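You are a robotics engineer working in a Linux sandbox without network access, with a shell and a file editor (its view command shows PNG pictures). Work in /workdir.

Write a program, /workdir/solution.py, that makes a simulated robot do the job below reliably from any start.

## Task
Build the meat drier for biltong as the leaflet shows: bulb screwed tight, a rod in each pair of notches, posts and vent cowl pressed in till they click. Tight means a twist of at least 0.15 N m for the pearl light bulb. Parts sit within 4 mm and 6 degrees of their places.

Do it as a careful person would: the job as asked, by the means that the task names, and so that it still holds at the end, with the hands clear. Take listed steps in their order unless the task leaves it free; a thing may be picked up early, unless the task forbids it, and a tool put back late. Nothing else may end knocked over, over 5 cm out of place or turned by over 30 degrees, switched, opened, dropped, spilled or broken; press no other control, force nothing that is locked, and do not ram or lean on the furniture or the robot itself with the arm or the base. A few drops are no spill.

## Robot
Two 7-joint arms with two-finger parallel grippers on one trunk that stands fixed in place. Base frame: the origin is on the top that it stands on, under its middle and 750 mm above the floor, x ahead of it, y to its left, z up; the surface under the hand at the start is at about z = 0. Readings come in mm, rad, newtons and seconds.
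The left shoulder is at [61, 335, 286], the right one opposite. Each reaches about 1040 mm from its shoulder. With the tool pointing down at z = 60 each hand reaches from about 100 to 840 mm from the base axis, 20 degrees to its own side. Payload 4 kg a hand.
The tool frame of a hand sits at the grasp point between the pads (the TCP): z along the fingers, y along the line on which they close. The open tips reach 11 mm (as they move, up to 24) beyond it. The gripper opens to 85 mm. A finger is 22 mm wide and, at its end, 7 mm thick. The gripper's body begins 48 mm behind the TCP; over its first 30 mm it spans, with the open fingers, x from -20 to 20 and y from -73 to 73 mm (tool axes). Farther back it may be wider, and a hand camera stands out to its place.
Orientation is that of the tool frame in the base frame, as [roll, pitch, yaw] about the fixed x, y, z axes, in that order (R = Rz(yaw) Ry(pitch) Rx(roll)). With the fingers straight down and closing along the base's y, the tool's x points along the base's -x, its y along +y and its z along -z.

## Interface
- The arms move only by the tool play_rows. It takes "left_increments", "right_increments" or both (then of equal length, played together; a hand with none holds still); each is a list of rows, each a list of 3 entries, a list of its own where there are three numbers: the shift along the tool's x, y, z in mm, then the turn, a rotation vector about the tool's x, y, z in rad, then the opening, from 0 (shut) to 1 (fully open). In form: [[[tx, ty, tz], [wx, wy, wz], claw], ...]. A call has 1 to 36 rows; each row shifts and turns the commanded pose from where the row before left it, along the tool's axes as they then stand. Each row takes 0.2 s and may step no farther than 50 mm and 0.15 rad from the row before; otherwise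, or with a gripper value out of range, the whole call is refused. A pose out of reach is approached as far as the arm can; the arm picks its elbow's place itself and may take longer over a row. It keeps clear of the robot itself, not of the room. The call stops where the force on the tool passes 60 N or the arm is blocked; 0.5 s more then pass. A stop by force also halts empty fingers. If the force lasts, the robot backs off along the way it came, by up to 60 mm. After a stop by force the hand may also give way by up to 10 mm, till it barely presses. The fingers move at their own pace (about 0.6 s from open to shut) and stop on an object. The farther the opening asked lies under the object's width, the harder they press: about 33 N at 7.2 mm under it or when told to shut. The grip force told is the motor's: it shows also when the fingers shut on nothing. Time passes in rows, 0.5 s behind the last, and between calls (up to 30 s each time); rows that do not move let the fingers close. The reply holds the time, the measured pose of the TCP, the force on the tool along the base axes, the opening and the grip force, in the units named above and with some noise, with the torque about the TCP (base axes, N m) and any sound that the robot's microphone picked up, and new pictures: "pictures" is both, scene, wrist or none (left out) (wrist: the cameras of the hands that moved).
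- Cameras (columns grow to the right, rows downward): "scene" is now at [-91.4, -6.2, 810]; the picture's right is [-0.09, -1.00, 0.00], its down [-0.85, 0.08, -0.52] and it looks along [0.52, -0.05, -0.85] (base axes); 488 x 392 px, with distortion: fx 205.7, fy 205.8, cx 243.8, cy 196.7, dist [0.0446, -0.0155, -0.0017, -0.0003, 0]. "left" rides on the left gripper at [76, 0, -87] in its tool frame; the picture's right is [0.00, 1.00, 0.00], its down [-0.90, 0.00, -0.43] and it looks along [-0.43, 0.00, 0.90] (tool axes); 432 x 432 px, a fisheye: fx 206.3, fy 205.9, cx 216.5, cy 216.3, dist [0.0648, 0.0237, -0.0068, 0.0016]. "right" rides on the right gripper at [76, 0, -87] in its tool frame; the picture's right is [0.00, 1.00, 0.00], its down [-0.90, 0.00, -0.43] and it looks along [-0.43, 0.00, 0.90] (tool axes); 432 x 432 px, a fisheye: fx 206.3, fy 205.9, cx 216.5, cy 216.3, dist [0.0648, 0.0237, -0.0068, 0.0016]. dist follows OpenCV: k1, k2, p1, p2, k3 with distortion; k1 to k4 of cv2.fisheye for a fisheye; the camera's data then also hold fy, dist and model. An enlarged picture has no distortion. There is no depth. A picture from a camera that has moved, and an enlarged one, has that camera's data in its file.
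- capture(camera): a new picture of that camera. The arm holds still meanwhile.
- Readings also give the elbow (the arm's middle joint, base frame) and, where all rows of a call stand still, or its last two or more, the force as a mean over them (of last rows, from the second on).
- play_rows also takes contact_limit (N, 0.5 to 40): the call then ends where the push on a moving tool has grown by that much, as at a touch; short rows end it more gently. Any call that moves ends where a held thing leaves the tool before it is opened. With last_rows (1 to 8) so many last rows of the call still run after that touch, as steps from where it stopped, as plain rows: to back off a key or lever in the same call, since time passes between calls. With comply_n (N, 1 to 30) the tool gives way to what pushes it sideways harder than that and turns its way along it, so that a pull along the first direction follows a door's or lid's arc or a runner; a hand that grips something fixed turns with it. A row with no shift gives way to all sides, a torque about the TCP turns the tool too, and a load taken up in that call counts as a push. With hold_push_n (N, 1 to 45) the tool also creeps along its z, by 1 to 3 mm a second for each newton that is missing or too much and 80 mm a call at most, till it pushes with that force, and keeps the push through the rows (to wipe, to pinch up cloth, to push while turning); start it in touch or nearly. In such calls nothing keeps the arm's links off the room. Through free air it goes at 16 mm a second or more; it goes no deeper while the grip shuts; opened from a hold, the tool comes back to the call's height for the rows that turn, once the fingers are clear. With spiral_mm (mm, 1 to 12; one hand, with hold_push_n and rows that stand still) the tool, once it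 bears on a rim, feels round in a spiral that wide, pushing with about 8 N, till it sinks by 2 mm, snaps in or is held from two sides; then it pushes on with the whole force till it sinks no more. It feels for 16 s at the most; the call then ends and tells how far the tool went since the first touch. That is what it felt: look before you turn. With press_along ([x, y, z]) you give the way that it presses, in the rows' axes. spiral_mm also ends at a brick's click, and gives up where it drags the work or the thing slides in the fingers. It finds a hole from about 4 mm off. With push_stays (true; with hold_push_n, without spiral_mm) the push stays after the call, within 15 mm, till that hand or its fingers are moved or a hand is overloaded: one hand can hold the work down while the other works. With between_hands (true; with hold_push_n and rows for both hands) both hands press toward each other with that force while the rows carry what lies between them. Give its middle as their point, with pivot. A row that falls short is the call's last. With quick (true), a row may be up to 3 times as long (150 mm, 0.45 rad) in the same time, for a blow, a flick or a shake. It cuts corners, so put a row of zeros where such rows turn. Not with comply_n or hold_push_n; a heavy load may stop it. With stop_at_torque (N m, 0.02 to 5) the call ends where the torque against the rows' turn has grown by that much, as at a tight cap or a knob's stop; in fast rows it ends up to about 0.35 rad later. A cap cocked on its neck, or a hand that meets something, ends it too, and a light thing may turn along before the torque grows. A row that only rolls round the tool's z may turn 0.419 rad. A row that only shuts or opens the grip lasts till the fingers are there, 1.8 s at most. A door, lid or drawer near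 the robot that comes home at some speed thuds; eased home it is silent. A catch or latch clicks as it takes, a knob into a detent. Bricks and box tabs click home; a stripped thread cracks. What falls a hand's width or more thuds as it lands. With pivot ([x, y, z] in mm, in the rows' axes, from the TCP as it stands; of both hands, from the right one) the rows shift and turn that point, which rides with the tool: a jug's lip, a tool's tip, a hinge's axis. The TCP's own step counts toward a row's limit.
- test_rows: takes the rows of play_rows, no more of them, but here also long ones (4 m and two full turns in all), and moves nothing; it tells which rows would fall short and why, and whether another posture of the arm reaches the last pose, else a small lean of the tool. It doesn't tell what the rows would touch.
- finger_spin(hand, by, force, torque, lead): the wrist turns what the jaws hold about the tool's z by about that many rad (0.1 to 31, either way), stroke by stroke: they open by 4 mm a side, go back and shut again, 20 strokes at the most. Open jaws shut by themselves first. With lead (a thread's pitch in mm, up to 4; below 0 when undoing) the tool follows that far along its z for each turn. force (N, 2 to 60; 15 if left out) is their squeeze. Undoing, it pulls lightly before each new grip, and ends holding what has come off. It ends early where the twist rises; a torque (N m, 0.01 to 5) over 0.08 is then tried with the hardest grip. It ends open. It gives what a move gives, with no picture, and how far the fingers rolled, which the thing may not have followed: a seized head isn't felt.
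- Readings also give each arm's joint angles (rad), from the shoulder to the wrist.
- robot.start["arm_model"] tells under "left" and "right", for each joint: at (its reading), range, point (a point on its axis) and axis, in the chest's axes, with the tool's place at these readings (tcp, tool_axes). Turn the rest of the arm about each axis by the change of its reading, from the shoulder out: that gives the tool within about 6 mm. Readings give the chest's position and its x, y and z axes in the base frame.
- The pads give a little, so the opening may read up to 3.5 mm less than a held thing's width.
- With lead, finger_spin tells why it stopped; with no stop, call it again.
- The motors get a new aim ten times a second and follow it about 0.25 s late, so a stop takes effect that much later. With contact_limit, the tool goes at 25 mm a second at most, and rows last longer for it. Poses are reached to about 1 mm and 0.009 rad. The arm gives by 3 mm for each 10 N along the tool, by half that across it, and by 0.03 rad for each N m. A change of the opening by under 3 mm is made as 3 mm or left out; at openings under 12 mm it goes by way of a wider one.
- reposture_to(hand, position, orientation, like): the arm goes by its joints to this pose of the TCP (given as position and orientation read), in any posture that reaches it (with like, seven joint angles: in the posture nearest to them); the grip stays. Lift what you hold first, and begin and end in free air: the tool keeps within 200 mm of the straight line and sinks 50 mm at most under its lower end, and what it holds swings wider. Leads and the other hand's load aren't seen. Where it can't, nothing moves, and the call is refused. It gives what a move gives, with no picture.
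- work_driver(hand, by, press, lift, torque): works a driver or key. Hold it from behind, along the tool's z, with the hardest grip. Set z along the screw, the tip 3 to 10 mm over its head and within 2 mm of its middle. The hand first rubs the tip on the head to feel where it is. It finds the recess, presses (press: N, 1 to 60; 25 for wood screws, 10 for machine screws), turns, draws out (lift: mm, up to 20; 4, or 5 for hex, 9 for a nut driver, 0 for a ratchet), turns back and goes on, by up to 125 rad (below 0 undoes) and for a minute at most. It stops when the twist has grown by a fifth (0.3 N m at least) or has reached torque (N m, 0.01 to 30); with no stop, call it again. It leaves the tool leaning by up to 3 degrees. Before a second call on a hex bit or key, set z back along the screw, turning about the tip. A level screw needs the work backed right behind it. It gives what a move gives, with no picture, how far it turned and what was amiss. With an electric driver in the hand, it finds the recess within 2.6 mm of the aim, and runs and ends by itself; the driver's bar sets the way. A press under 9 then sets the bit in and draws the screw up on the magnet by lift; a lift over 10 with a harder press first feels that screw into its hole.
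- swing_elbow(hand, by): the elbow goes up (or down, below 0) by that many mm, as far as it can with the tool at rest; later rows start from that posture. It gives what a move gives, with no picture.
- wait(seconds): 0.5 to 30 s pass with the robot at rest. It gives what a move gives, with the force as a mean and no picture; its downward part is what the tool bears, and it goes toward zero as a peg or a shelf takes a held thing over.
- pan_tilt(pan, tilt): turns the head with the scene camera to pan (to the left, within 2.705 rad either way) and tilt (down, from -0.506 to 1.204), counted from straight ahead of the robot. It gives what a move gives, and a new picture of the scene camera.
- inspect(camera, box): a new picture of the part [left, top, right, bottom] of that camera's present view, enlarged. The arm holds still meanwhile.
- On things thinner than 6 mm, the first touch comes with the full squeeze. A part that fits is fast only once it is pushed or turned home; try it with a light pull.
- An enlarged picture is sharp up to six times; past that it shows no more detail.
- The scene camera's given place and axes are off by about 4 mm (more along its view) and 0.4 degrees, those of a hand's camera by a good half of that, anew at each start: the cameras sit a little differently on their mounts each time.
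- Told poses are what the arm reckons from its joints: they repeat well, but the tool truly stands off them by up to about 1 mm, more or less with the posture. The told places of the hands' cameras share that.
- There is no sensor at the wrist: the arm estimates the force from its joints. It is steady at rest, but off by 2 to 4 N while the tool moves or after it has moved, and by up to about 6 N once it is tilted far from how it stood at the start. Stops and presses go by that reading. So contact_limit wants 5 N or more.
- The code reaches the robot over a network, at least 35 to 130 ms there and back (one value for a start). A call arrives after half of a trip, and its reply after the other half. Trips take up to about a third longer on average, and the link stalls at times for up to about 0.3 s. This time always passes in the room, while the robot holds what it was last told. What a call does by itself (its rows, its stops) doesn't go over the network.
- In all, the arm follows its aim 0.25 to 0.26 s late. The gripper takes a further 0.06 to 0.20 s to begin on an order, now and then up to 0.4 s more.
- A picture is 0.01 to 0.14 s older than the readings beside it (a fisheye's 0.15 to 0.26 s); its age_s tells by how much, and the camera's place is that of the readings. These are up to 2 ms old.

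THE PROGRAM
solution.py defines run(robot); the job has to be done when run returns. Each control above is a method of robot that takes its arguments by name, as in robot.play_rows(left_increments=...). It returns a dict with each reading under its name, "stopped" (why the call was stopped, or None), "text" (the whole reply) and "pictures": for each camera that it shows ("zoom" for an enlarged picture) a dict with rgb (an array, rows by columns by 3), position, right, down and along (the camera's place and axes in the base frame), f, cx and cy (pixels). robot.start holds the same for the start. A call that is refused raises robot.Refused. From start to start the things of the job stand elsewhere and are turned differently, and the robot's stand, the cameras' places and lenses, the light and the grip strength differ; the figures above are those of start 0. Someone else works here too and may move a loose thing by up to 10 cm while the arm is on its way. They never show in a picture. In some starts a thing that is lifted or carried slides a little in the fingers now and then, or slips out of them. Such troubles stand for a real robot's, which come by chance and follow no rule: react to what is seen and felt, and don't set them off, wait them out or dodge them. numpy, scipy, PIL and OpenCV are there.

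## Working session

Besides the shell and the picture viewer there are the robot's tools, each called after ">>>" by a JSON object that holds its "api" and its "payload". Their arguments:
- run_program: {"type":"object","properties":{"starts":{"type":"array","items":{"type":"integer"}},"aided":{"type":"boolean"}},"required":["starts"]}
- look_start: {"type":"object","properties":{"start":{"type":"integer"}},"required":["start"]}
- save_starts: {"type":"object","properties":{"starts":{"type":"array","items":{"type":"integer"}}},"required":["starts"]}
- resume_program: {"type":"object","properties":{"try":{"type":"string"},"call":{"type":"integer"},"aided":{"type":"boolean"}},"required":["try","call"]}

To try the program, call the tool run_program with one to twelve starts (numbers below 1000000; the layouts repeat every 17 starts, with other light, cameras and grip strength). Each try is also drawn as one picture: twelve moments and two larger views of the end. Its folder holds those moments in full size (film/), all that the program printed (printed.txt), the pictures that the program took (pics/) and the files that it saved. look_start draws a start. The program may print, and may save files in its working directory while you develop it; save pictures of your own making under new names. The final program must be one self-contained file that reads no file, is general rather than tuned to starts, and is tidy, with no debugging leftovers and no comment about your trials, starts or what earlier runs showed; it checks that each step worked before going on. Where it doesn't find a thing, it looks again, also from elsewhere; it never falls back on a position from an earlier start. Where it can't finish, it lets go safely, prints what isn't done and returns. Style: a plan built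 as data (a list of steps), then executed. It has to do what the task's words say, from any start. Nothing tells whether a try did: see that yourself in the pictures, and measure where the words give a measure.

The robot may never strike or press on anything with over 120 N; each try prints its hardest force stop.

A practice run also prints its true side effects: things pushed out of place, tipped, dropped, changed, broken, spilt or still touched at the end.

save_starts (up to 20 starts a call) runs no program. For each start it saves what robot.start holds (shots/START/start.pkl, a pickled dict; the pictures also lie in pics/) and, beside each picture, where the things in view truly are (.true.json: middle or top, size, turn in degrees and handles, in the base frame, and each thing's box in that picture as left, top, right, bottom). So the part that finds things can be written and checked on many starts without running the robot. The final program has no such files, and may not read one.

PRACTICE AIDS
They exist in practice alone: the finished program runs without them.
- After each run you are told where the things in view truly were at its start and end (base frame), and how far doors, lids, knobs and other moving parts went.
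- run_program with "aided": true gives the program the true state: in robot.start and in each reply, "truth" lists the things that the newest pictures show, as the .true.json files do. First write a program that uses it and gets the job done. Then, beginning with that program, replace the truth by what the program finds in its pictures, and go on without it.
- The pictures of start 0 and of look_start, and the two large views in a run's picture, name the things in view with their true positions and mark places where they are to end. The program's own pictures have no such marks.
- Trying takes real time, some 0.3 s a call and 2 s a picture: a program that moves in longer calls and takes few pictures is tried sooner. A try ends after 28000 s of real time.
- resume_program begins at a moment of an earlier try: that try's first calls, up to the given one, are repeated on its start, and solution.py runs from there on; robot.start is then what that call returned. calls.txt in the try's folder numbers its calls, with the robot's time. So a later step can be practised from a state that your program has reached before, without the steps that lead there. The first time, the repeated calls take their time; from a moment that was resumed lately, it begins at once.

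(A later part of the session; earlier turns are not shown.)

```bash
cd /workdir; cat src/g_builder.py
```

```text
# ---------------------------------------------------------------- handling the parts

@dataclass
class Step:
    """One part to build in. Poses are in the base's frame."""
    words: str
    kind: Kind
    seat: np.ndarray            # where the part ends
    entry: float                # how far above its seat it is lined up
    inside: float               # the height above its seat below which it can only be on its way in
    guide: Shape                # what it is lined up by
    fasten: str = None          # the Builder's method that makes it fast
    outside: np.ndarray = None  # for a panel, the side of the frame on which it is raised


class Builder(Seeker):
    """Picks the parts up and builds them in."""

    def way_in(self, kind, hold):
        """How far back from a grasp the finger tips are clear of the part."""
        body = apply(inverse(hold), kind.body)
        return finger_tip(kind.gap) + 12 - body[abs(body[:, 0]) < 25, 2].min()

    def grasp_costs(self, part, pose, holds, relief, lift=0):
        """What it costs to hold a part at a pose, for each of some grasps and each turn that leaves it the same."""
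        kind = part.kind
        costs, yaws = np.full((2, len(holds), len(kind.alike)), np.inf)
        for row, hold in enumerate(holds):
            back = shift(0, 0, -self.way_in(kind, hold))
            for column, same in enumerate(kind.alike):
                tool = pose @ same @ hold
                cost = 0
                for hand, opening in ((tool, kind.gap), (tool, kind.width), (tool @ back, kind.gap),
                                      (moved(tool, Z * lift), kind.width)):
                    cost = cost if cost == np.inf else max(cost, self.room(relief, hand, opening))
                if cost < np.inf:
                    yaws[row, column], lean = self.arm.split(tool)
                    costs[row, column] = cost + lean @ lean / 1600 + 4 * abs(tool[2, 1])
        rank = np.sqrt(np.arange(len(holds)) / len(holds))
        return costs + rank[:, None], np.where(costs < np.inf, yaws, 0)

    def choose(self, taking, setting):
        """The cheapest grasp with the turns at which the part is taken and set, given the costs of both."""
        (first, first_yaws), (last, last_yaws) = taking, setting
        now = self.arm.split(self.arm.aim)[0]
        total = ((first + abs(first_yaws - now) / 900)[:, :, None] + last[:, None]
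                 + abs(first_yaws[:, :, None] - last_yaws[:, None]) / 200)
        return total.min(), *np.unravel_index(total.argmin(), total.shape)

    def pick(self, part, hold):
        kind = part.kind
        back = shift(0, 0, -self.way_in(kind, hold))
        self.travel(part.pose @ hold @ back)
        self.move(opening=kind.gap, rest=2)
        tilt = min(3, 60 / kind.shape.radius)
        twist = 0 if kind.round and part.pose[2, 2] > .9 else tilt
        pose, match = self.fit(part, [self.take(self.in_view(part))], (2, 2, .3, tilt, tilt, twist))
        if match > kind.sure * .7:
            part.pose = pose
        elif not part.hidden:
            part.hidden = True
            raise Trouble(f'the {kind.name} does not show where it was')
        part.hidden, tool = False, part.pose @ hold
        self.place_tool(tool @ back, Z * -back[2, 3])
        if self.move(self.arm.aim @ inverse(back), step=6, contact_limit=10):
            self.move(self.arm.aim @ back)
            raise Trouble(f'the fingers met something on their way to the {kind.name}')
        self.move(opening=max(kind.width - 8, 0), rest=1)
        if abs(self.arm.width - kind.width) > min(3.5, kind.width / 2):
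            self.move(opening=kind.gap, rest=1)
            self.move(self.arm.aim @ back)
            raise Trouble(f'the fingers did not close on the {kind.name}')
        off = inverse(self.arm.pose) @ tool
        self.held, self.grip_width, self.source = part, self.arm.width, part.pose
        self.grip = moved(turn(Y * turn_of(off)[1]), off[:3, 3] * (1, 0, 1)) @ inverse(hold)
        self.first_grip, part.pose = self.grip, self.arm.pose @ self.grip

    def in_view(self, part, margin=8):
        """The corners of a box round a part."""
        return apply(part.pose, corners(part.kind.body.min(0) - margin, part.kind.body.max(0) + margin))

    def place_tool(self, goal, point):
        """Goes to a pose, and makes up for the arm's coarse steps so that a point in the tool frame is right."""
        if self.move(goal, step=20, rest=1, contact_limit=20):
            raise Trouble('something is in the way')
        for _ in range(3):
            miss = apply(goal, point) - apply(self.arm.pose, point)
            if abs(miss[:2]).max() < .55:
                break
            self.move(moved(self.arm.aim, miss * (1, 1, 0)), rest=1)

    def between_pads(self, pose):
        """Whether the held part would touch both pads if it were at a pose."""
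        x, y, z = apply(inverse(self.arm.pose) @ pose, self.held.kind.body).T
        y = y[(abs(x) < 12) & (z > -15) & (z < 25)]
        return len(y) > 0 and max(abs(y.max() - self.arm.width / 2), abs(y.min() + self.arm.width / 2)) < 2.5

    def pane_depth(self):
        """How far behind the TCP a held pane's edge is, by how wide its tint shows in front of the grey pads."""
        rays = apply(self.arm.pose, lattice(spread(29, 42, .25), np.arange(-6, 6, .04), [-33]))
        picture = self.take(rays)
        red, green, _ = picture.at(cv2.GaussianBlur(picture.rgb, (0, 0), 1), picture.project(rays)).T + 10
        tint = np.median(np.log(green / red).reshape(-1, 300), axis=0)
        band = np.flatnonzero(tint > np.percentile(tint, 35) + .035)
        return 84 - 54 * 3 / (np.ptp(band) * .04) if len(band) > 25 else np.inf

    def likelier(self, pictures, fit, other):
        """Of two fits of the held part, the first, unless the other is clearly better and between the pads."""
        shape, (pose, match), (rival, better) = self.held.kind.shape, fit, other
        needed = max(1.15 * evidence(shape, pose, pictures) + 30, 20)
        clear = better > match + .12 or better > match - .08 and evidence(shape, rival, pictures) > needed
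        return other if clear and self.between_pads(rival) else fit

    def swings(self, pictures):
        """The best matching poses of the held part among all the ways it can have slid and swung between the pads."""
        kind, pivot = self.held.kind, self.arm.pose @ shift(0, 0, 8)
        reach = min(abs(apply(self.first_grip, kind.body)[:, 0]).max(), 66)
        poses, scores = [], []
        for pitch in spread(-44, 44, 2):
            axes = pivot @ turn(Y * pitch)
            pose = axes @ shift(0, 0, -8) @ self.first_grip
            shifts = lattice(spread(-reach, reach, 3), [0], spread(-12, 57, 3)) @ axes[:3, :3].T
            rates = rate(kind.shape, pose, pictures, 1.2, shifts=shifts, count=120)
            poses.append(moved(pose, shifts[rates.argmax()]))
            scores.append(rates.max())
        peaks = ndimage.maximum_filter(scores, 3) == scores
        return [poses[index] for index in np.argsort(scores)[::-1] if peaks[index]][:5]

    def second_view(self):
        """A picture of the held part before another background: the hand moves a little, and comes back."""
        aim, tool = self.arm.aim, self.arm.pose
        self.move(moved(aim, 12 * Z + 7 * aim[:3, 0]), rest=1)
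        picture, back = self.take(self.in_view(self.held, 25), 'scene'), tool @ inverse(self.arm.pose)
        picture.told, picture.arm_boxes = back @ picture.told, [(back @ pose, half) for pose, half in picture.arm_boxes]
        self.move(aim, rest=1)
        return picture

    def or_swung(self, fit, pictures, telling):
        """A fit of the held part, or a quite different one if the telling pictures and then a second view show it."""
        part, tool, ways = self.held, self.arm.pose, self.arm.pose[:3, (0, 2)].T
        for lead in (100, 200):
            fits = [self.fit(part, pictures, (2, .4, 2, .2, 1, .2), guess, frame(part.middle, tool[:3, :3]))
                    for guess in self.swings(telling)]
            own, *others = (evidence(part.kind.shape, pose, telling, ways) * self.between_pads(pose)
                            for pose, _ in [fit] + fits)
            if max(others) < 1.15 * max(own, 0) + lead:
                return fit
            if lead == 100:
                view = self.second_view()
                pictures, telling = pictures + [view], telling + [view]
        return fits[np.argmax(others)]

    def look_at_grip(self, pictures=(), doubt=1):
        """How the held part now sits in the fingers, as the cameras show it."""
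        part, tool, shape = self.held, self.arm.pose, self.held.kind.shape
        flat, first = part.kind in (END_KIND, PANE_KIND), part.pose
        side_view = self.take(self.in_view(part, 25), 'scene')
        pictures = [*pictures, self.take(self.in_view(part)), side_view]
        if part.kind is PANE_KIND:
            pictures.append(self.close_up(apply(part.pose, part.kind.body), 11))
            drop = -apply(self.grip, Z * PANEL_HEIGHT)[2] - self.pane_depth()
            if drop > 8 and angle(first[:3, 2], -tool[:3, 2]) < 6:
                first = moved(first, tool[:3, 2] * min(drop, 35))
        pivot, roll = tool @ shift(0, 0, 8), 2 if part.kind is BULB_KIND else .2
        tilt = min(15, 30000 / shape.radius ** 2) * doubt
        near, wide = (.7 * doubt, .4, doubt, roll, tilt / 5, roll), (2, .4, 8, roll, min(tilt, 20), roll)
        fit = self.likelier(pictures, self.fit(part, pictures, near, first, pivot),
                            self.fit(part, pictures, wide, moved(first, -Z * 8), pivot))
        level = moved(fit[0], tool[:3, 2] * ((part.pose - fit[0])[:3, 3] @ tool[:3, 2]))
        axis = level[:3, 2] if level[2, 2] > .9 else Z
        dropped = max((moved(level, -axis * by) for by in spread(0, 51, .75)),
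                      key=lambda guess: evidence(shape, guess, pictures))
        fit = self.likelier(pictures, fit, self.fit(part, pictures, near, dropped, pivot))
        fit = self.or_swung(fit, pictures, [side_view] if flat else pictures)
        pose, match = self.or_tipped(part, fit, pictures) if part.kind is BULB_KIND else fit
        return inverse(tool) @ (pose if match > part.kind.sure / 2 and self.between_pads(pose) else first)

    def take_up(self, grip):
        self.grip, self.held.pose = grip, self.arm.pose @ grip

    def has_slid(self, doubt=1):
        """Looks at the held part; if it has slid in the fingers, takes up how it now sits."""
        grip, body = self.look_at_grip((), doubt), self.held.kind.body
        slid = np.linalg.norm(apply(grip, body) - apply(self.grip, body), axis=1).max() > 6
        if slid:
            self.take_up(grip)
        return slid

    def is_over(self, pose):
        return np.linalg.norm(offset(self.held.kind, self.held.pose, pose)[0][:2]) < 8

    def carry(self, goal):
        """Takes the held part to a pose, low and slowly, and looks at it on the way.

        After a touch it backs off, and goes on higher unless the part is seen to hang lower."""
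        part, relief, clearance = self.held, self.relief(), 13
        for _ in range(8):
            load = apply(self.grip, part.kind.body[::3])
            cloud = np.vstack([hand_points(round(part.kind.width)), load])
            legs = route(self.arm, relief, self.board.pose, cloud, goal @ inverse(self.grip), clearance, True)
            way = stretches(self.arm, relief, load, legs)
            while way:
                if self.move(*way.pop(0), rest=1, contact_limit=10):
                    self.move(moved(self.arm.behind, Z * 8), step=10, rest=1, contact_limit=15)
                    clearance += 0 if self.has_slid(3) else 14
                    break
                if way and self.has_slid():
                    break
            else:
                return
            if self.is_over(self.source) and self.grip[2, 3] > self.first_grip[2, 3] + 10:
                raise Trouble(f'the {part.kind.name} has slid in the fingers')
        raise Trouble(f'the {part.kind.name} does not get through')

    def bring(self, step, seat):
        """Takes the held part to above its seat. A panel goes up outside the frame, leaning towards it."""
        part, above = self.held, moved(seat, Z * step.entry)
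        if self.is_over(seat):
            self.move(moved(self.arm.aim, Z * (above[2, 3] - part.pose[2, 3])), step=15)
        elif step.outside is None:
            self.carry(above)
        else:
            outside = self.base.pose[:3, :3] @ step.outside
            self.carry(moved(seat, 35 * outside + 10 * Z))
            self.has_slid()
            leaning = frame(seat[:3, 3] + 35 * outside, (turn(np.cross(outside, Z) * 5) @ seat)[:3, :3])
            for height in (10, step.entry + 5):
                self.move(moved(leaning, Z * height) @ inverse(self.grip), step=25, rest=1)
            if self.has_slid():
                self.move(moved(leaning, Z * height) @ inverse(self.grip), step=25)
            self.move(above @ inverse(self.grip), step=25, rest=1)

    def locate_base(self, guide, pictures, guess=None):
        """Refines the base's pose by a shape in its frame, and with it those of the parts that are built in."""
        old, shifts = self.base.pose, lattice(spread(-8, 8, 1), spread(-8, 8, 1), [0])
        guess = old if guess is None else guess
        guess = moved(guess, Z * (BASE_LEVEL - guess[2, 3]))
        self.shade(pictures, self.base)
        scores = rate(guide, guess, pictures, .7, shifts=shifts, count=200) - .008 * np.linalg.norm(shifts, axis=1)
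        guess = moved(guess, shifts[scores.argmax()])
        pose, match = self.fit(self.base, pictures, (1, 1, .5, 0, 0, .8), guess, shape=guide)
        if match > .3:
            self.base.pose = pose
            for thing in self.things:
                if thing.seat is not None:
                    thing.pose = pose @ inverse(old) @ thing.pose
        return match > .3

    def base_has_moved(self):
        """Looks round the base's place with the scene camera, and takes up where it is if it has been moved."""
        old = self.base.pose
        pictures = [self.take(apply(old, oblong(*np.add(BASE_HALF, 110), 0)), 'scene')]
        self.shade(pictures, self.base)
        places = apply(old, lattice(spread(-110, 110, 4), spread(-110, 110, 4), [0]))
        attitudes = [upright((0, 0, 0), heading(old) + yaw) for yaw in spread(-48, 48, 4)]
        there = self.fit(self.base, pictures, (2, 2, 0, 0, 0, 1))[1]
        for guess in scan(BASE, pictures, places, attitudes, 2, 30):
            pose, match = self.fit(self.base, pictures, (3, 3, 0, 0, 0, 2), guess)
            if match > max(there + .15, BASE_KIND.sure):
                return self.locate_base(BASE, pictures, pose)
        return False

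    def line_up(self, step, same, doubt):
        """Holds the part right above its seat, as the cameras show both."""
        part = self.held
        heights = apply(step.seat @ same, part.kind.body)[:, 2]
        lowest = part.kind.body[heights < heights.min() + 6]
        pictures = [self.close_up(apply(part.pose, lowest), 16)]
        if step.guide:
            pictures.append(self.take(apply(self.base.pose, step.guide.marks[:, 0])))
            if not self.locate_base(step.guide, pictures) and step.guide is BASE and self.base_has_moved():
                raise Trouble('the base has been moved')
        self.take_up(self.look_at_grip(pictures, doubt))
        above = moved(self.base.pose @ step.seat @ same, Z * step.entry)
        self.place_tool(above @ inverse(self.grip), apply(self.grip, lowest.mean(0)))

    def height(self, step):
        """How far the held part is above its seat."""
        return offset(step.kind, self.held.pose, self.base.pose @ step.seat)[0][2]

    def insert(self, step, same):
        """Lowers the held part into its seat until it touches, and lines it up anew where it touches too soon."""
        for attempt in range(5):
            self.line_up(step, same, 1 + attempt)
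            self.arm.said = ''
            for end, pace, limit in ((step.entry - 25, 3, 7), (15, 8, 15), (-12, 3, 9)):
                way = self.height(step) - max(end, -12)
                if way > 0 and self.move(moved(self.arm.aim, -Z * way), step=pace, contact_limit=limit):
                    break
            if self.height(step) < step.inside or step.fasten == 'press' and self.clicked:
                if not step.fasten and self.height(step) > 2:
                    self.move(rest=4, hold_push_n=10, press_along=(-self.arm.pose[2, :3]).tolist())
                return
            self.move(moved(self.arm.aim, Z * (step.entry - self.height(step))), step=10, rest=1)
        raise Trouble(f'the {step.kind.name} does not go in')

    @property
    def clicked(self):
        return 'snap' in self.arm.said or 'click' in self.arm.said

    def press(self, step):
        self.move(rest=9, hold_push_n=25)
        return self.clicked

    def push_home(self, part):
        """Presses on a part's top with the shut fingers; returns whether it has clicked."""
        top = apply(part.pose, Z * part.kind.body[:, 2].max())
        relief, now = self.relief(part), self.arm.split(self.arm.aim)[0]
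        above = min((hand_pose(top + Z * (finger_tip(0) + 12), now + yaw) for yaw in [0] + both_ways(45, 180)),
                    key=lambda pose: self.room(relief, moved(pose, -Z * 20), 0))
        self.move(opening=0, rest=1)
        self.travel(above)
        if self.move(moved(above, -Z * 20), step=3, contact_limit=7):
            self.move(rest=9, hold_push_n=35)
        self.move(above, step=15)
        return self.clicked

    def screw(self, step):
        part, self.held = self.held, None
        for _ in range(3):
            self.arm.call('finger_spin', by=20, force=15, torque=.25, lead=3.6)
            if self.arm.reply['stopped'] or 'torque asked for' in self.arm.reply['text']:
                break
        self.held, part.pose = part, self.arm.pose @ self.grip
        return 'torque asked for' in self.arm.reply['text']

    def release(self):
        part, self.held = self.held, None
        self.move(opening=part.kind.gap, rest=1)
        self.move(self.arm.aim @ shift(0, 0, -self.way_in(part.kind, inverse(self.grip))), step=20)

    def lower(self, most):
        """Lowers the held part until it touches, and lets go of it there."""
        self.move(moved(self.arm.aim, -Z * most), step=4, contact_limit=7)
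        self.release()

    def set_down(self, goal):
        """Puts the held part down at a pose."""
        if not self.is_over(goal):
            self.carry(moved(goal, Z * 30))
            self.take_up(self.look_at_grip())
        height = offset(self.held.kind, self.held.pose, goal)[0][2]
        goal = nearest_alike(self.held.kind, goal, self.held.pose)
        self.place_tool(moved(goal, Z * height) @ inverse(self.grip), self.grip[:3, 3])
        self.lower(height + 15)

    def put_aside(self, thing):
        """Moves a thing to a roomy spot on the board; returns whether there is a way to."""
        kind, relief = thing.kind, self.relief(thing)
        taking = self.grasp_costs(thing, thing.pose, kind.grasps, relief, 25)
        for spot in relief.clearings(self.board.pose, thing.middle)[:3 * bool(taking[0].min() < np.inf)]:
            goals = [upright(spot, yaw) @ shift(*-thing.middle[:2], -apply(thing.pose, kind.body)[:, 2].min())
                     @ thing.pose for yaw in (0, 90, 180, 270)]
            choices = [self.choose(taking, self.grasp_costs(thing, goal, kind.grasps, relief, 15)) for goal in goals]
            (cost, index, first, last), goal = min(zip(choices, goals), key=lambda pair: pair[0][0])
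            if cost < np.inf:
                thing.pose = thing.pose @ kind.alike[first]
                self.pick(thing, kind.grasps[index])
                self.set_down(goal @ kind.alike[last])
                return True
        return False

    def nudge(self, part):
        """Pushes a part a little way towards free room with the shut fingers."""
        relief, body = self.relief(part), apply(part.pose, part.kind.body)
        foot, top = body[:, 2].min(), body[:, 2].max()
        crest = body[body[:, 2] > top - 2].mean(0)
        ways = circle(1, 0, 16)
        for way in ways[np.argsort(-relief.spaces(crest + 35 * ways, foot))[:5]]:
            rear = min((body - crest)[abs((body - crest) @ np.cross(Z, way)) < 12] @ way) - 14
            for depth, lean, yaw in itertools.product((.7, .35), (0, 20, 40), range(0, 360, 90)):
                tip = crest + rear * way - Z * depth * (top - foot)
                start = hand_pose(tip, np.degrees(np.arctan2(way[1], way[0])) + yaw, np.cross(Z, way) * lean)
                start, back = start @ shift(0, 0, -finger_tip(0)), shift(0, 0, -60)
                end = moved(start, 45 * way)
                if max(self.room(relief, pose, 0) for pose in (start @ back, start, end, end @ back)) < np.inf:
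                    self.move(opening=0, rest=1)
                    self.travel(start @ back)
                    self.move(start, end, step=4, contact_limit=7)
                    return self.move(self.arm.aim @ back, step=15)
        raise Trouble(f'the hand has no room at the {part.kind.name}')

    def make_room(self, part):
        """Moves a part that can't be taken to its seat from where it lies, or else a loose part next to it."""
        gaps = {t: np.linalg.norm(apply(t.pose, t.kind.body) - part.middle, axis=1).min() for t in self.things
                if t.seat is None and t is not part and t.kind in (GUARD_KIND, COWL_KIND, LID_KIND)}
        loose = sorted((thing for thing in gaps if gaps[thing] < 120), key=gaps.get)
        if self.grasp_costs(part, part.pose, part.kind.grasps, self.relief(part, *loose), 25)[0].min() < np.inf:
            for thing in [part] + loose:
                if thing is not part and not self.confirm(thing):
                    self.seek(thing)
                if self.put_aside(thing):
                    return
        self.nudge(part)

    def handle(self, step, part, resting):
        """Takes a part from where it is to its seat and makes it fast if the grasp allows; returns whether it is."""
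        kind, seat, relief = part.kind, self.base.pose @ step.seat, self.relief(part)
        holds = kind.grasps[:1] if resting else kind.grasps
        setting = self.grasp_costs(part, seat, holds, relief, step.entry)
        cost, index, first, last = self.choose(self.grasp_costs(part, part.pose, holds, relief, 25), setting)
        if cost == np.inf:
            return self.make_room(part)
        part.pose = part.pose @ kind.alike[first]
        self.pick(part, holds[index])
        if not resting:
            self.bring(step, seat @ kind.alike[last])
            self.insert(step, kind.alike[last])
        fast = step.fasten and angle(self.arm.pose[:3, 2], -Z) < 4 and getattr(self, step.fasten)(step)
        self.take_up(inverse(self.arm.pose) @ moved(part.pose, Z * max(-self.height(step), 0)))
        self.release()
        return fast

    def standing(self, step, part):
        """How far above its end place a part stands in its seat, by the last pictures; infinite if it isn't in it."""
        miss, tilt = offset(part.kind, part.pose, self.base.pose @ step.seat)
        if np.linalg.norm(miss) > 40 or tilt > 20:
            return np.inf
        free = quality(part.kind.shape, part.pose, self.pictures)
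        if step.guide:
            self.locate_base(step.guide, self.pictures)
        seat = nearest_alike(part.kind, self.base.pose @ step.seat, part.pose)
        fits = [self.fit(part, self.pictures, (1.5, 1.5, 1, .4, .4, .4), moved(seat, Z * rise))
                for rise in (0, max(offset(part.kind, part.pose, seat)[0][2], 6))]
        pose, match = fits[int(fits[1][1] * .9 > fits[0][1])]
        miss, _ = offset(part.kind, pose, seat)
        if match < .8 * free or np.linalg.norm(miss[:2]) > 3.5:
            return np.inf
        part.pose = pose
        return miss[2]

    def build(self, step):
        """Does one step, over again where it goes wrong, until the part is seen in its seat."""
        part = next(thing for thing in self.things if thing.kind is step.kind and thing.seat is None)
        fast, self.arm.said = False, ''
        for attempt in range(9):
            try:
                if not self.confirm(part, attempt > 0):
                    self.base_has_moved()
                    self.seek(part)
                height = self.standing(step, part)
                if (fast or not step.fasten) and height < 3:
                    part.seat = step.seat
                    return
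                fast, resting = False, step.fasten and height < step.inside
                if resting and step.fasten == 'press':
                    fast = self.push_home(part)
                else:
                    fast = self.handle(step, part, resting)
            except Trouble as trouble:
                print(f'{step.words}: {trouble}')
                self.recover()
        raise Lost(f'the {part.kind.name} could not be built in')

    def recover(self):
        """Puts what is held back, or else down where it is, and draws the hand back."""
        for _ in range(2):
            with suppress(Trouble):
                if self.held:
                    self.has_slid(2)
                    return self.set_down(self.source)
        with suppress(Trouble):
            if self.held:
                return self.lower(self.hovering(self.held.kind, self.held.pose) + 15)
        self.move(self.arm.aim @ shift(0, 0, -60), step=10, contact_limit=15)

    def clear_off(self):
        """Leaves the hand empty and well above everything."""
        if self.held:
            self.recover()
        self.move(moved(self.arm.aim, Z * max(400 - self.arm.aim[2, 3], 0)), step=20, contact_limit=15)
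```

```bash
cd /workdir; cat src/f_seeker.py src/e_mover.py src/h_plan.py src/c_kinds.py
```

```text
# ---------------------------------------------------------------- looking for the things

class Seeker(Mover):
    """Takes pictures and finds the things in them."""

    def __init__(self, robot):
        super().__init__(robot)
        self.lenses = {camera: Picture(robot.start['pictures'][camera], np.zeros(6)) for camera in ('scene', 'right')}
        self.hand_camera = inverse(self.arm.pose) @ self.lenses['right'].told

    def take(self, points=None, camera='right'):
        """A new picture, enlarged to the part that holds the points."""
        arm, lens = self.arm, self.lenses[camera]
        self.lenses['right'].told = arm.pose @ self.hand_camera
        pixels = np.array([(0, 0), lens.size]) if points is None else lens.project(points)
        low, high = np.clip([pixels.min(0) - 5, pixels.max(0) + 5], 0, lens.size)
        half = max(*(high - low), 64) / 2
        if half < 150:
            middle = np.clip((low + high) / 2, half, lens.size - half)
            box = np.rint(np.r_[middle - half, middle + half]).astype(int).tolist()
            data = self.robot.inspect(camera=camera, box=box)['pictures']['zoom']
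        else:
            data = self.robot.capture(camera=camera)['pictures'][camera]
        boxes = [(arm.pose @ pose, size) for pose, size in hand_boxes(np.clip(arm.width, 0, 85))]
        joints = arm.pose[:3, 3] - 140 * arm.pose[:3, 2], arm.wrist(arm.pose), arm.reply['right_elbow'], arm.shoulder
        for a, b in zip(joints, joints[1:]):
            link = moved(turn(swing(Z, b - a + 1e-6)), (a + b) / 2)
            boxes.append((link, np.array([45, 45, np.linalg.norm(b - a) / 2])))
        return Picture(data, lens.mount, boxes)

    def close_up(self, points, half):
        """An enlarged picture of that one of some points which is nearest to the hand's camera."""
        eye = apply(self.arm.pose, self.hand_camera[:3, 3])
        return self.take(points[np.linalg.norm(points - eye, axis=1).argmin()] + corners([-half] * 3, [half] * 3))

    def shade(self, pictures, thing):
        """Tells the pictures which other things may hide a thing."""
        solids = [(other.pose @ other.kind.solid[0], other.kind.solid[1]) for other in self.things
                  if other.kind.solid and other is not thing]
        for picture in pictures:
            picture.boxes = picture.arm_boxes + solids

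    def fit(self, thing, pictures, doubt, pose=None, pivot=None, shape=None):
        self.shade(pictures, thing)
        return locate(shape or thing.kind.shape, thing.pose if pose is None else pose, pictures, doubt, pivot)

    def view(self, target, distance, side=(0, 0, 0), yaw=None, thing=None):
        """Takes the hand's camera to where it sees a point from above, and from as far to one side as can be."""
        relief, arm, options = self.relief(), self.arm, []
        hiding = self.relief(thing)
        yaw = arm.split(arm.aim)[0] if yaw is None else yaw
        inward = unit((arm.shoulder - target) * (1, 1, 0))
        for bend, far in itertools.product((0, .25, .5, .9, -.4), (1, .8, 1.25, 1.6)):
            way = unit(Z + side + inward * bend)
            line = target + way * spread(.2, 1, .02)[:, None] * distance * far
            cost = 4 * abs(bend) + 4 * abs(np.log(far)) + 3 * (hiding.gap(line, 5) < 0)
            for turned, share in itertools.product(range(-180, 180, 30), (0, .5, 1)):
                lean = swing(Z, way) * share
                pose = hand_pose((0, 0, 0), yaw + turned, lean)
                x, y, z = -way @ pose[:3, :3]
                askew = np.hypot(np.degrees(np.arctan2(x, z)) / 10, np.degrees(np.arctan2(y, z)) / 25)
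                pose = moved(pose, line[-1] - apply(pose, self.hand_camera[:3, 3]))
                if askew < 2.2:
                    options.append((cost + askew ** 2 / 2 + np.linalg.norm(lean) / 30
                                    + abs(arm.split(pose)[0] - yaw) / 90, pose))
        hand = hand_points(round(arm.opening))
        for _, pose in sorted(options, key=lambda option: option[0]):
            if self.room(relief, pose, arm.opening) == 0 and relief.gap(apply(pose, hand), 15) > 20:
                return self.travel(pose)
        raise Trouble('there is no place to look from')

    def views(self, target, radius, count, thing=None, first=90):
        """Pictures of what lies round a point, from some sides."""
        pictures = []
        for azimuth in self.arm.bearing(target) + first + np.arange(count) * 360 / count:
            self.view(target, max(250, 110 + 2 * radius), .36 * turn(Z * azimuth)[:3, 0], thing=thing)
            eye = apply(self.arm.pose, self.hand_camera[:3, 3])
            pictures.append(self.take(apply(moved(turn(swing(Z, eye - target)), target), circle(radius, 0))))
        return pictures

    def survey(self, attempt=0):
        """Wide and enlarged pictures from along the whole board, with the hand turned anew at each attempt."""
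        wide, enlarged = [], []
        yaw = (heading(self.board.pose) + 80) % 180 - 260 + (0, 70, -50)[attempt]
        for x in spread(-340, 340, 170):
            self.view(apply(self.board.pose, X * x), 470, yaw=yaw)
            wide.append(self.take())
            enlarged += [self.take(apply(self.board.pose, oblong(135, 130, 0, x * 1.08, y))) for y in (-100, 120)]
        return wide, enlarged

    def calibrate(self, pictures):
        """Works out how the hand's camera really sits on its mount, from views of the base."""
        mount = self.lenses['right'].mount
        pose = upright((*self.base.pose[:2, 3], BASE_LEVEL), heading(self.base.pose))

        def arrange(values):
            mount[:] = values[6:]
            return nudged(pose, values[:6])

        self.base.pose = solve(BASE_AND_HOLDER, pictures, arrange, (3, 3, .05, .02, .02, 1, 2, 2, 2, .3, .3, .3), 6)

    def sight_in(self):
        """Corrects the scene camera's pose so that it shows the things where the hand's camera has found them."""
        self.travel(hand_pose((420, -420, 420), -135))
        things = [t for t in self.things if t.kind in (BOARD_KIND, BASE_KIND, LID_KIND, END_KIND, POST_KIND)]
        marks = [t.kind.shape.marks @ t.pose[:3, :3].T + np.outer((1, 1, 0), t.pose[:3, 3]) for t in things]
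        lines, mount = Shape(marks=marks), self.lenses['scene'].mount
        pictures = [self.take(np.vstack(part)[:, 0], 'scene') for part in (marks, marks[1:2], marks[2:3], marks[3:])]
        self.shade(pictures, None)
        seen, _ = locate(lines, np.eye(4), pictures[:1], (4, 4, 6, .4, .4, .4), pictures[0].pose)
        change = inverse(pictures[0].told) @ inverse(seen) @ pictures[0].pose

        def arrange(values):
            mount[:] = np.r_[change[:3, 3], turn_of(change)] + values
            return np.eye(4)

        solve(lines, pictures, arrange, (4, 4, 6, .4, .4, .4), 2.5)

    def candidates(self, thing, pictures, middle, half):
        """Poses that a thing may have in an oblong round a pose, for one way of resting after another."""
        kind = thing.kind
        step = max(3, (kind.token or kind.shape).radius / 22)
        places = apply(middle, lattice(*(spread(-h, h, step) for h in half), [0]))
        places[:, 2] = Relief([other for other in self.things if other is not thing
                               and other.kind in (BOARD_KIND, BASE_KIND, LID_KIND)]).height(places)
        yaws = turns(round(np.clip(kind.shape.radius / 2.2, 16, 48)))
        for rest in kind.rests:
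            self.shade(pictures, thing)
            attitudes = [rest] if kind.round and rest[2, 2] > .99 else [yaw @ rest for yaw in yaws]
            if not kind.token:
                yield scan(kind.shape, pictures, places, attitudes, 5, 30, max(2.5, step * .6))
                continue
            spots = scan(kind.token, pictures, places, [frame(rest[:3, 3])], 3, 30)
            found = [narrow(kind.token, spot, pictures, (3, 3, 3, 0, 0, 0))[:3, 3] for spot in spots]
            yield [max((frame(place, attitude[:3, :3]) for attitude in attitudes),
                       key=lambda pose: rate(kind.shape, pose, pictures, 2, count=60)[0])
                   for spot, place in zip(spots, found) if abs(place[2] - spot[2, 3]) < 13]

    def detect(self, thing, pictures, middle, half):
        """The poses at which pictures of an oblong round a pose seem to show a thing, the likeliest first."""
        kind, found = thing.kind, []
        tilt = min(10, 300 / kind.shape.radius) if kind.grasps else 0
        for guesses in self.candidates(thing, pictures, middle, half):
            fits = [self.fit(thing, pictures, (4, 4, 3, tilt, tilt, 4), guess) for guess in guesses]
            found += [(match, pose) for pose, match in fits if match > kind.sure and self.possible(thing, pose)]
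            if any(match > kind.sure + .2 for match, _ in found):
                break
        return [levelled(kind, pose) for _, pose in sorted(found, key=lambda f: -f[0])]

    def hovering(self, kind, pose):
        """How far a thing at a pose would be above the board or the table."""
        body = apply(pose, kind.body)
        on_board = np.all(abs(apply(inverse(self.board.pose), body)[:, :2]) < BOARD_HALF, axis=1)
        return (body[:, 2] - BOARD_THICK * on_board).min()

    def possible(self, thing, pose):
        """Whether a thing can be at a pose: not sunk into the board, under the leaflet or where another one is."""
        middle = apply(pose, thing.kind.shape.middle)
        others = [t for t in self.things if t is not thing and (t.seat is None or t.kind is thing.kind)]
        return self.hovering(thing.kind, pose) > -9 and not any(
            np.linalg.norm(other.middle - middle) < 12 or other.kind is LEAFLET_KIND
            and np.linalg.norm((apply(other.pose, other.kind.body) - middle)[:, :2], axis=1).min() < 3
            for other in others)

    def or_tipped(self, bulb, fit, pictures):
        """A fit of the bulb, or another one if the pictures clearly show its cap pointing another way."""
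        centre, ways = fit[0][:3, 3], np.eye(3)
        guesses = [upright(centre, yaw) @ turn(Y * tilt) for tilt in range(0, 109, 12)
                   for yaw in spread(0, 360, 12 / max(np.sin(np.radians(tilt)), .01))[1:]]
        guess = max((pose for pose in guesses if angle(pose[:3, 2], fit[0][:3, 2]) > 15),
                    key=lambda pose: evidence(BULB, pose, pictures, ways, 1.5))
        other = self.fit(bulb, pictures, (.5, .5, .5, 5, 5, 5), guess, frame(centre))
        own, rival = (evidence(BULB, pose, pictures, ways) for pose, _ in (fit, other))
        return other if rival > max(1.12 * own, own + 48) else fit

    def confirm(self, thing, unsure=False):
        """Looks at a thing from two sides, others after a miss, and refines its pose; returns whether it is there."""
        kind, shape = thing.kind, thing.kind.shape
        self.pictures = self.views(thing.middle, shape.radius + 20, 2, thing, 90 + 55 * thing.misses)
        tilts = [min(6, 200 / shape.radius)] * 3
        pose, match = self.fit(thing, self.pictures, (3, 3, 3 if unsure else .4, *tilts))
        if unsure:
            lowered = moved(thing.pose, -Z * self.hovering(kind, thing.pose))
            resting, other = self.fit(thing, self.pictures, (6, 6, .4, *tilts), lowered)
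            pose, match = (resting, other) if other > .94 * match else (pose, match)
        if match < kind.sure + .1:
            shifts = lattice(spread(-30, 30, 2), spread(-30, 30, 2), [0])
            guess = moved(thing.pose, shifts[rate(shape, thing.pose, self.pictures, 1.5, shifts=shifts).argmax()])
            beside, other = self.fit(thing, self.pictures, (2, 2, .4, *tilts), guess)
            pose, match = (beside, other) if other > match + .1 and self.possible(thing, beside) else (pose, match)
        if kind is BULB_KIND and unsure:
            pose, match = self.or_tipped(thing, (pose, match), self.pictures)
        if match < kind.sure * (.8 if unsure else 1) or not self.possible(thing, pose):
            thing.misses += 1
            return False
        thing.pose = levelled(kind, pose)
        return True

    def seek(self, thing):
        """Finds a thing that is not where it was, first nearby and then all over the board and round it."""
        near, thing.hidden = thing.middle * (1, 1, 0) + Z * 50, False
        for radius, count in ((140, 3), (260, 4), (None, 0), (None, 1)):
            if radius:
                pictures = self.views(near, min(radius + thing.kind.shape.radius / 2, 220), count, thing, 30)
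                found = self.detect(thing, pictures, frame(near), (radius, radius))
            else:
                found = self.detect(thing, sum(self.survey(count), []), self.board.pose, np.add(BOARD_HALF, 170))
            for thing.pose in found[:3]:
                if self.confirm(thing, True):
                    return
        raise Lost(f'the {thing.kind.name} is nowhere to be seen')

    def find_board(self):
        for yaw, y in ((-135, -250), (-45, -400), (-180, 0)):
            self.move(hand_pose((420, y, 400), yaw), rest=1)
            pose, match = board_in([self.take(camera='scene'), self.take()])
            if match > BOARD_KIND.sure:
                self.board = Thing(BOARD_KIND, pose)
                return self.things.append(self.board)
        raise Lost('the board is nowhere to be seen')

    def find(self, kind, pictures, beyond):
        """Adds a thing that lies on the board or up to some way beyond it."""
        thing = Thing(kind, self.board.pose)
        for attempt in range(3):
            pictures = sum(self.survey(attempt), []) if attempt else pictures
            found = self.detect(thing, pictures, self.board.pose, np.add(BOARD_HALF, beyond) + 60 * attempt)
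            if found:
                thing.pose = found[0]
                self.things.append(thing)
                return thing
        raise Lost(f'the {kind.name} is nowhere to be seen')

    def view_base(self, pictures, distance, sides):
        """Calibrates the hand's camera on some pictures and on new ones of the base; returns them all."""
        pictures = list(pictures)
        for side, yaw in sides:
            self.view(self.base.middle, distance, .45 * side, yaw + self.arm.bearing(self.base.middle))
            pictures.append(self.take(apply(self.base.pose, oblong(*np.add(BASE_HALF, 10), 0))))
        self.calibrate(pictures)
        return pictures

    def find_loose(self, wide, enlarged):
        """Adds the leaflet and the parts that may lie anywhere."""
        self.find(LEAFLET_KIND, wide, (160, 250))
        for kind, beyond in ((LID_KIND, 60), (GUARD_KIND, 60), (COWL_KIND, 130)):
            self.find(kind, wide + enlarged, beyond)
        bulb, ring = self.find(BULB_KIND, wide + enlarged, 130), Thing(RING_KIND, self.board.pose)
        under_bulb = [shift(*bulb.pose[:2, 3], BOARD_THICK)] if bulb.pose[2, 2] > .9 else []
        for ring.pose in (under_bulb or self.detect(ring, wide + enlarged, self.board.pose, BOARD_HALF))[:1]:
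            self.things.append(ring)

    def find_stock(self, pictures):
        """Adds the parts in the board's stands, racks and cradles, which also tell the board's two ends apart."""
        stocks = []
        for board in (self.board.pose, self.board.pose @ turn(Z * 180)):
            parts = [Thing(kind, board @ pose) for kind, pose in STOCK]
            found = [self.fit(part, pictures, (2, 2, 0, 1, 1, 1)) for part in parts]
            stocks.append((sum(match for _, match in found), board, parts, found))
        _, self.board.pose, parts, found = max(stocks, key=lambda stock: stock[0])
        for part, (pose, match) in zip(parts, found):
            part.pose = levelled(part.kind, pose) if match > part.kind.sure else part.pose
        self.things += parts

    def find_all(self):
        """Finds the board and everything on and round it, and calibrates the cameras; anew if the base is moved."""
        for _ in range(3):
            self.things, self.base, self.unseen, self.lenses['right'].mount[:] = [], None, TALLEST, 0
            self.find_board()
            wide, enlarged = self.survey()
            self.board.pose = self.fit(self.board, wide, (8, 8, 0, 0, 0, 1))[0]
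            self.base = self.find(BASE_KIND, wide + enlarged, 0)
            views = self.view_base(enlarged, 420, ((X, -120), (-X, -270), (Y, -200), (-Y, -50)))
            self.board.pose = self.fit(self.board, wide + enlarged, (3, 3, 0, 0, 0, .5))[0]
            self.find_loose(wide, enlarged)
            self.find_stock(enlarged)
            self.unseen = 0
            views = self.view_base(views, 200, ((X / 1.5, -60), (-X / 1.5, -240)))
            if min(quality(BASE, self.base.pose, [view]) for view in views[-6:]) > BASE_KIND.sure:
                return self.sight_in()
            self.travel(hand_pose((420, -250, 400), -135))
        raise Lost('the base does not show clearly')
# ---------------------------------------------------------------- moving among the things

class Mover:
    """Moves the right hand, and what it holds, among the things that are known."""

    def __init__(self, robot):
        self.robot, self.arm = robot, Arm(robot, 'right')
        self.things, self.board, self.base = [], None, None
        self.unseen = TALLEST       # the height up to which things may stand that have not been found yet
        self.held, self.grip, self.first_grip, self.grip_width, self.source = None, None, None, 0, None

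    def get_ready(self):
        """Puts the left arm out of the way and the right one high, elbow up, beside the scene camera's view."""
        left = Arm(self.robot, 'left')
        for arm in (left, self.arm):
            arm.go(moved(arm.aim, Z * (390 - arm.aim[2, 3])))
        for arm, goal in ((left, hand_pose((330, 520, 390), -20)), (self.arm, hand_pose((420, -250, 400), -135))):
            for start in (goal, moved(goal, 100 * X), moved(goal, -100 * X), goal):
                if arm.reposture(goal):
                    break
                arm.go(start, rest=1)

    def relief(self, *without):
        return Relief([thing for thing in self.things if thing not in (*without, self.held)], self.unseen)

    def move(self, *goals, **options):
        """Moves through the goals; returns whether a touch ended the move."""
        stopped = self.arm.go(*goals, **options)
        if self.held:
            self.held.pose = self.arm.pose @ self.grip
            if self.arm.width < self.arm.opening + 1.2 or 'left the tool' in str(stopped):
                lost, self.held = self.held, None
                raise Trouble(f'the {lost.kind.name} slipped out of the fingers')
            if self.arm.width < self.grip_width - 1.5:
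                self.grip_width = self.arm.width
                raise Trouble(f'the {self.held.kind.name} hangs by the finger tips')
        if stopped and not {'contact_limit', 'hold_push_n'} & set(options):
            raise Trouble(f'the arm was stopped: {stopped}')
        return bool(stopped)

    def travel(self, goal):
        """Takes the empty hand to a pose."""
        relief, cloud = self.relief(), hand_points(round(self.arm.opening))
        way = [goal]
        if any(relief.gap(apply(pose, cloud), 15) < 12 for pose in self.arm.between(self.arm.aim, goal, 12, 5)):
            way = sum(route(self.arm, relief, self.board.pose, cloud, goal, 15, False), [])
        self.move(*way, step=40, arc=8, rest=4)
        if abs(self.arm.reply['right_joint angles'][2]) > 1 and goal[2, 3] > 380 and self.arm.reposture(goal):
            self.move(rest=3)

    def room(self, relief, pose, opening):
        """What it costs to have the hand at a pose: infinite where it can't be."""
        if pose[2, 2] > -.25 or not self.arm.reaches(pose):
            return np.inf
        wrist, elbow = self.arm.wrist(pose), self.arm.elbow(pose)
        forearm = (wrist + spread(0, .8, .1)[:, None, None] * (elbow - wrist) + circle(40, -50, 8)).reshape(-1, 3)
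        return relief.crowding(np.vstack([apply(pose, hand_points(round(opening))), forearm]))
# ---------------------------------------------------------------- the plan

PLAN = [
    Step('screw in the bulb', BULB_KIND, shift(0, 0, 55.5), 25, 14, BASE, 'screw'),
    Step('set the guard over the bulb', GUARD_KIND, shift(), 84, 8, BASE),
    *(Step(f'press in post {number}', POST_KIND, shift(x, y, -HOLE_DEPTH), HOLE_DEPTH + 6, 11, BASE, 'press')
      for number, (x, y) in enumerate(HOLES, 1)),
    *(Step(f'slide in end panel {number}', END_KIND, upright(90 * side, 90), 207, 15, FRAME, outside=side)
      for number, side in enumerate((X, -X), 1)),
    *(Step(f'slide in clear pane {number}', PANE_KIND, frame(60 * side), 207, 30, FRAME, outside=side)
      for number, side in enumerate((Y, -Y), 1)),
    *(Step(f'lay rod {number} in its notches', ROD_KIND, shift(0, y) @ tipped(90, PANEL_HEIGHT - NOTCH_DEPTH + 4),
           30, 15, FRAME) for number, y in enumerate(NOTCHES, 1)),
    Step('set the lid on the posts', LID_KIND, shift(0, 0, LID_LEVEL), 15, 6, None),
    Step('press in the vent cowl', COWL_KIND, shift(0, 0, LID_LEVEL + 23), 16, 8, TOP, 'press'),
]


def run(robot):
    builder, steps = Builder(robot), list(PLAN)
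    try:
        builder.get_ready()
        builder.find_all()
        while steps:
            builder.build(steps[0])
            print(f'Done: {steps.pop(0).words}')
    except Exception as problem:
        print(f'Stopped, because {problem}. Not done: {"; ".join(step.words for step in steps)}')
    with suppress(Trouble, robot.Refused):
        builder.clear_off()
# ---------------------------------------------------------------- the things on the table

@dataclass(eq=False)
class Kind:
    """What is known of a kind of thing, in its own frame."""
    name: str
    shape: Shape
    body: np.ndarray            # points all over it
    sure: float                 # the quality of match from which it counts as seen
    solid: tuple = None         # a box inside it that hides what is behind, as (pose, half sizes)
    token: Shape = None         # a bit of it that looks the same however it is turned on the table
    rests: list = field(default_factory=lambda: [np.eye(4)])    # its poses when it rests on a level top
    alike: list = field(default_factory=lambda: [np.eye(4)])    # the turns that leave it the same
    grasps: list = ()           # tool poses that hold it, the best first; that one also serves to press or screw it
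    width: float = 0            # its width between the fingers
    gap: float = 0              # how far the fingers open round it

    @property
    def round(self):
        return len(self.alike) > 4


@dataclass(eq=False)
class Thing:
    kind: Kind
    pose: np.ndarray
    seat: np.ndarray = None     # its pose in the base's frame once it is built in
    misses: int = 0             # how often a close look has not shown it
    hidden: bool = False        # whether the hand's camera has missed it just before a grasp at this place

    @property
    def middle(self):
        return apply(self.pose, self.kind.shape.middle)


def grasp(centre, back, pitch=0., roll=0.):
    """The tool's pose with the pads round a centre that lies some way ahead of the TCP."""
    return shift(*centre) @ turn(Z * roll) @ turn(Y * (180 + pitch)) @ shift(0, 0, -back)


def both_ways(step, most):
    return [side * value for value in np.arange(step, most + 1, step) for side in (1, -1)]


def turns(count):
    return [turn(Z * 360 * k / count) for k in range(count)]


def tipped(degrees, height):
    return shift(0, 0, height) @ turn(Y * degrees)


def slab(half_x, half_y, low, high, x=0, y=0):
    return block((x - half_x, y - half_y, low), (x + half_x, y + half_y, high), 3)


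def box(half_x, half_y, low, high):
    return shift(0, 0, (low + high) / 2), np.array([half_x, half_y, (high - low) / 2])


def revolved(profile):
    """Points all over the surface that a profile sweeps."""
    points = lathe(profile, 2.5)
    return np.vstack([points, apply(turn(Z * 4.5), points)])


def panel_kind(name, shape, half, sure, solid):
    return Kind(name, shape, slab(half, 1.5, 0, PANEL_HEIGHT), sure, solid, alike=turns(2), width=3, gap=18,
                rests=[turn(X * lean) for lean in (0, 7, 14, 22)],
                grasps=[grasp((0, 0, PANEL_HEIGHT - depth), 0) for depth in (33, 20, 5)])


TALLEST = 275
BOARD_KIND = Kind('board', BOARD, np.vstack([slab(*BOARD_HALF, 0, 0)] + [slab(a, b, top, top, x, y)
                                                                         for x, y, a, b, top in BLOCKS]), .3)
LEAFLET_KIND = Kind('leaflet', LEAFLET, np.vstack([lattice(spread(-210, 210, 3), [y], [z]) for y, z in zip(
    np.r_[spread(-75, 76, 2.5), spread(76, 120, 2.5)], np.r_[spread(4, 265, 261 / 61), [265] * 19])]), .55,
    (shift(0, 0, 134.5) @ turn(X * 60), np.array([210, 151, 1])))
RING_KIND = Kind('ring', RING, revolved([(20.3, 0), (20.3, 14.5), (15, 14.5)]), .6, token=RING, alike=turns(24))
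BASE_KIND = Kind('base', BASE, np.vstack([slab(*BASE_HALF, 0, 0), revolved([(24, 0), (24, 10), (19, 28), (0, 28)])]),
                 .45, box(110, 80, -28, -1), HOLDER, [shift(0, 0, BASE_THICK)], turns(2))
BULB_KIND = Kind('bulb', BULB, revolved(GLASS + CAP), .5, token=BALL, alike=turns(24), width=45, gap=60,
                 rests=[tipped(80, 22.5), tipped(0, 47.5)],
                 grasps=[grasp((0, 0, 0), 2)] + [grasp((0, 0, 0), back, pitch) @ turn(Z * twist) for back in (7, 14)
                                                 for twist in (0, 25, -25) for pitch in both_ways(12, 120)])
GUARD_KIND = Kind('guard', GUARD_SHAPE, revolved(GUARD), .45, box(27, 27, 0, 91), alike=turns(24),
                  width=56.6, gap=76, rests=[tipped(0, 0), tipped(90, 28.3)],
                  grasps=[grasp((0, 0, 78), 0)] + [grasp((0, 0, 70), 4, pitch) for pitch in both_ways(15, 90)])
POST_KIND = Kind('post', POST, slab(10, 10, 0, POST_LENGTH), .3, box(9, 9, 0, 212), alike=turns(4),
                 width=20, gap=40, rests=[tipped(0, 0), tipped(10, 2), tipped(20, 3), tipped(90, 10)],
                 grasps=[grasp((0, 0, POST_LENGTH - 42), 0)]
                 + [grasp((0, 0, POST_LENGTH - 45), 18, pitch) for pitch in (15, -15, 30, -30)]
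                 + [grasp((0, 0, z), 24, -pitch) for z in (175, 145, 115) for pitch in (45, 52, 60, 70, 90)]
                 + [grasp((0, 0, z), 24, -90) for z in (85, 55, 30)])
END_KIND = panel_kind('end panel', END_PANEL, 55, .3, box(55, 1, 0, 174))
PANE_KIND = panel_kind('pane', PANE, 85, .35, None)
ROD_KIND = Kind('rod', ROD, revolved([(4, -102), (4, 102)])[::3], .35, width=8, gap=18, rests=[tipped(90, 4)],
                alike=[a @ b for a in turns(24) for b in (np.eye(4), turn(X * 180))],
                grasps=[grasp((0, 0, along), back, 90) for along in [0] + both_ways(30, 90) for back in (13, 21.5)])
LID_KIND = Kind('lid', LID, np.vstack([slab(*BASE_HALF, 0, 16.6), revolved([(27, 17), (27, 33), (0, 33)])]), .45,
                box(110, 80, 1, 15), COLLAR, alike=turns(2), width=54, gap=74,
                grasps=[grasp((0, 0, 25), 13.5, pitch, roll) for pitch in (0, 10, -10) for roll in range(0, 180, 30)])
COWL_KIND = Kind('cowl', COWL, revolved(COWL_STEM + COWL_HEAD), .5, alike=turns(24), width=56, gap=76,
                 rests=[tipped(0, 0), tipped(25, 3)],
                 grasps=[grasp((0, 0, 15.5), 17)] + [grasp((0, 0, 15.5), 12, pitch) for pitch in both_ways(10, 60)])

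# What the board's stands, racks and cradles are made to hold, in the board's frame.
STOCK = ([(POST_KIND, shift(*place)) for place in STANDS]
         + [(END_KIND, upright((*place, 0), 90)) for place in END_RACKS]
         + [(PANE_KIND, upright((*place, 0), 90)) for place in PANE_RACKS]
         + [(ROD_KIND, shift(*place) @ tipped(90, 16)) for place in CRADLES])


def levelled(kind, pose):
    """The pose of a round thing that is tipped or a post that lies, rolled about its axis so that its y is level."""
    if len(kind.alike) < 4 or abs(pose[2, 2]) > (.995 if kind.round else .5):
        return pose
    y = unit(np.cross(Z, pose[:3, 2]))
    return frame(pose[:3, 3], np.column_stack([np.cross(y, pose[:3, 2]), y, pose[:3, 2]]))


def nearest_alike(kind, pose, other):
    """The pose that is the same as pose for this kind and the least turned from other."""
    return max((pose @ same for same in kind.alike), key=lambda p: np.trace(p[:3, :3].T @ other[:3, :3]))


def offset(kind, pose, goal):
    """How far a thing's middle is off a goal, as a vector, and by how much its axis is tipped."""
    goal = nearest_alike(kind, goal, pose)
    return apply(pose, kind.shape.middle) - apply(goal, kind.shape.middle), angle(pose[:3, 2], goal[:3, 2])
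```

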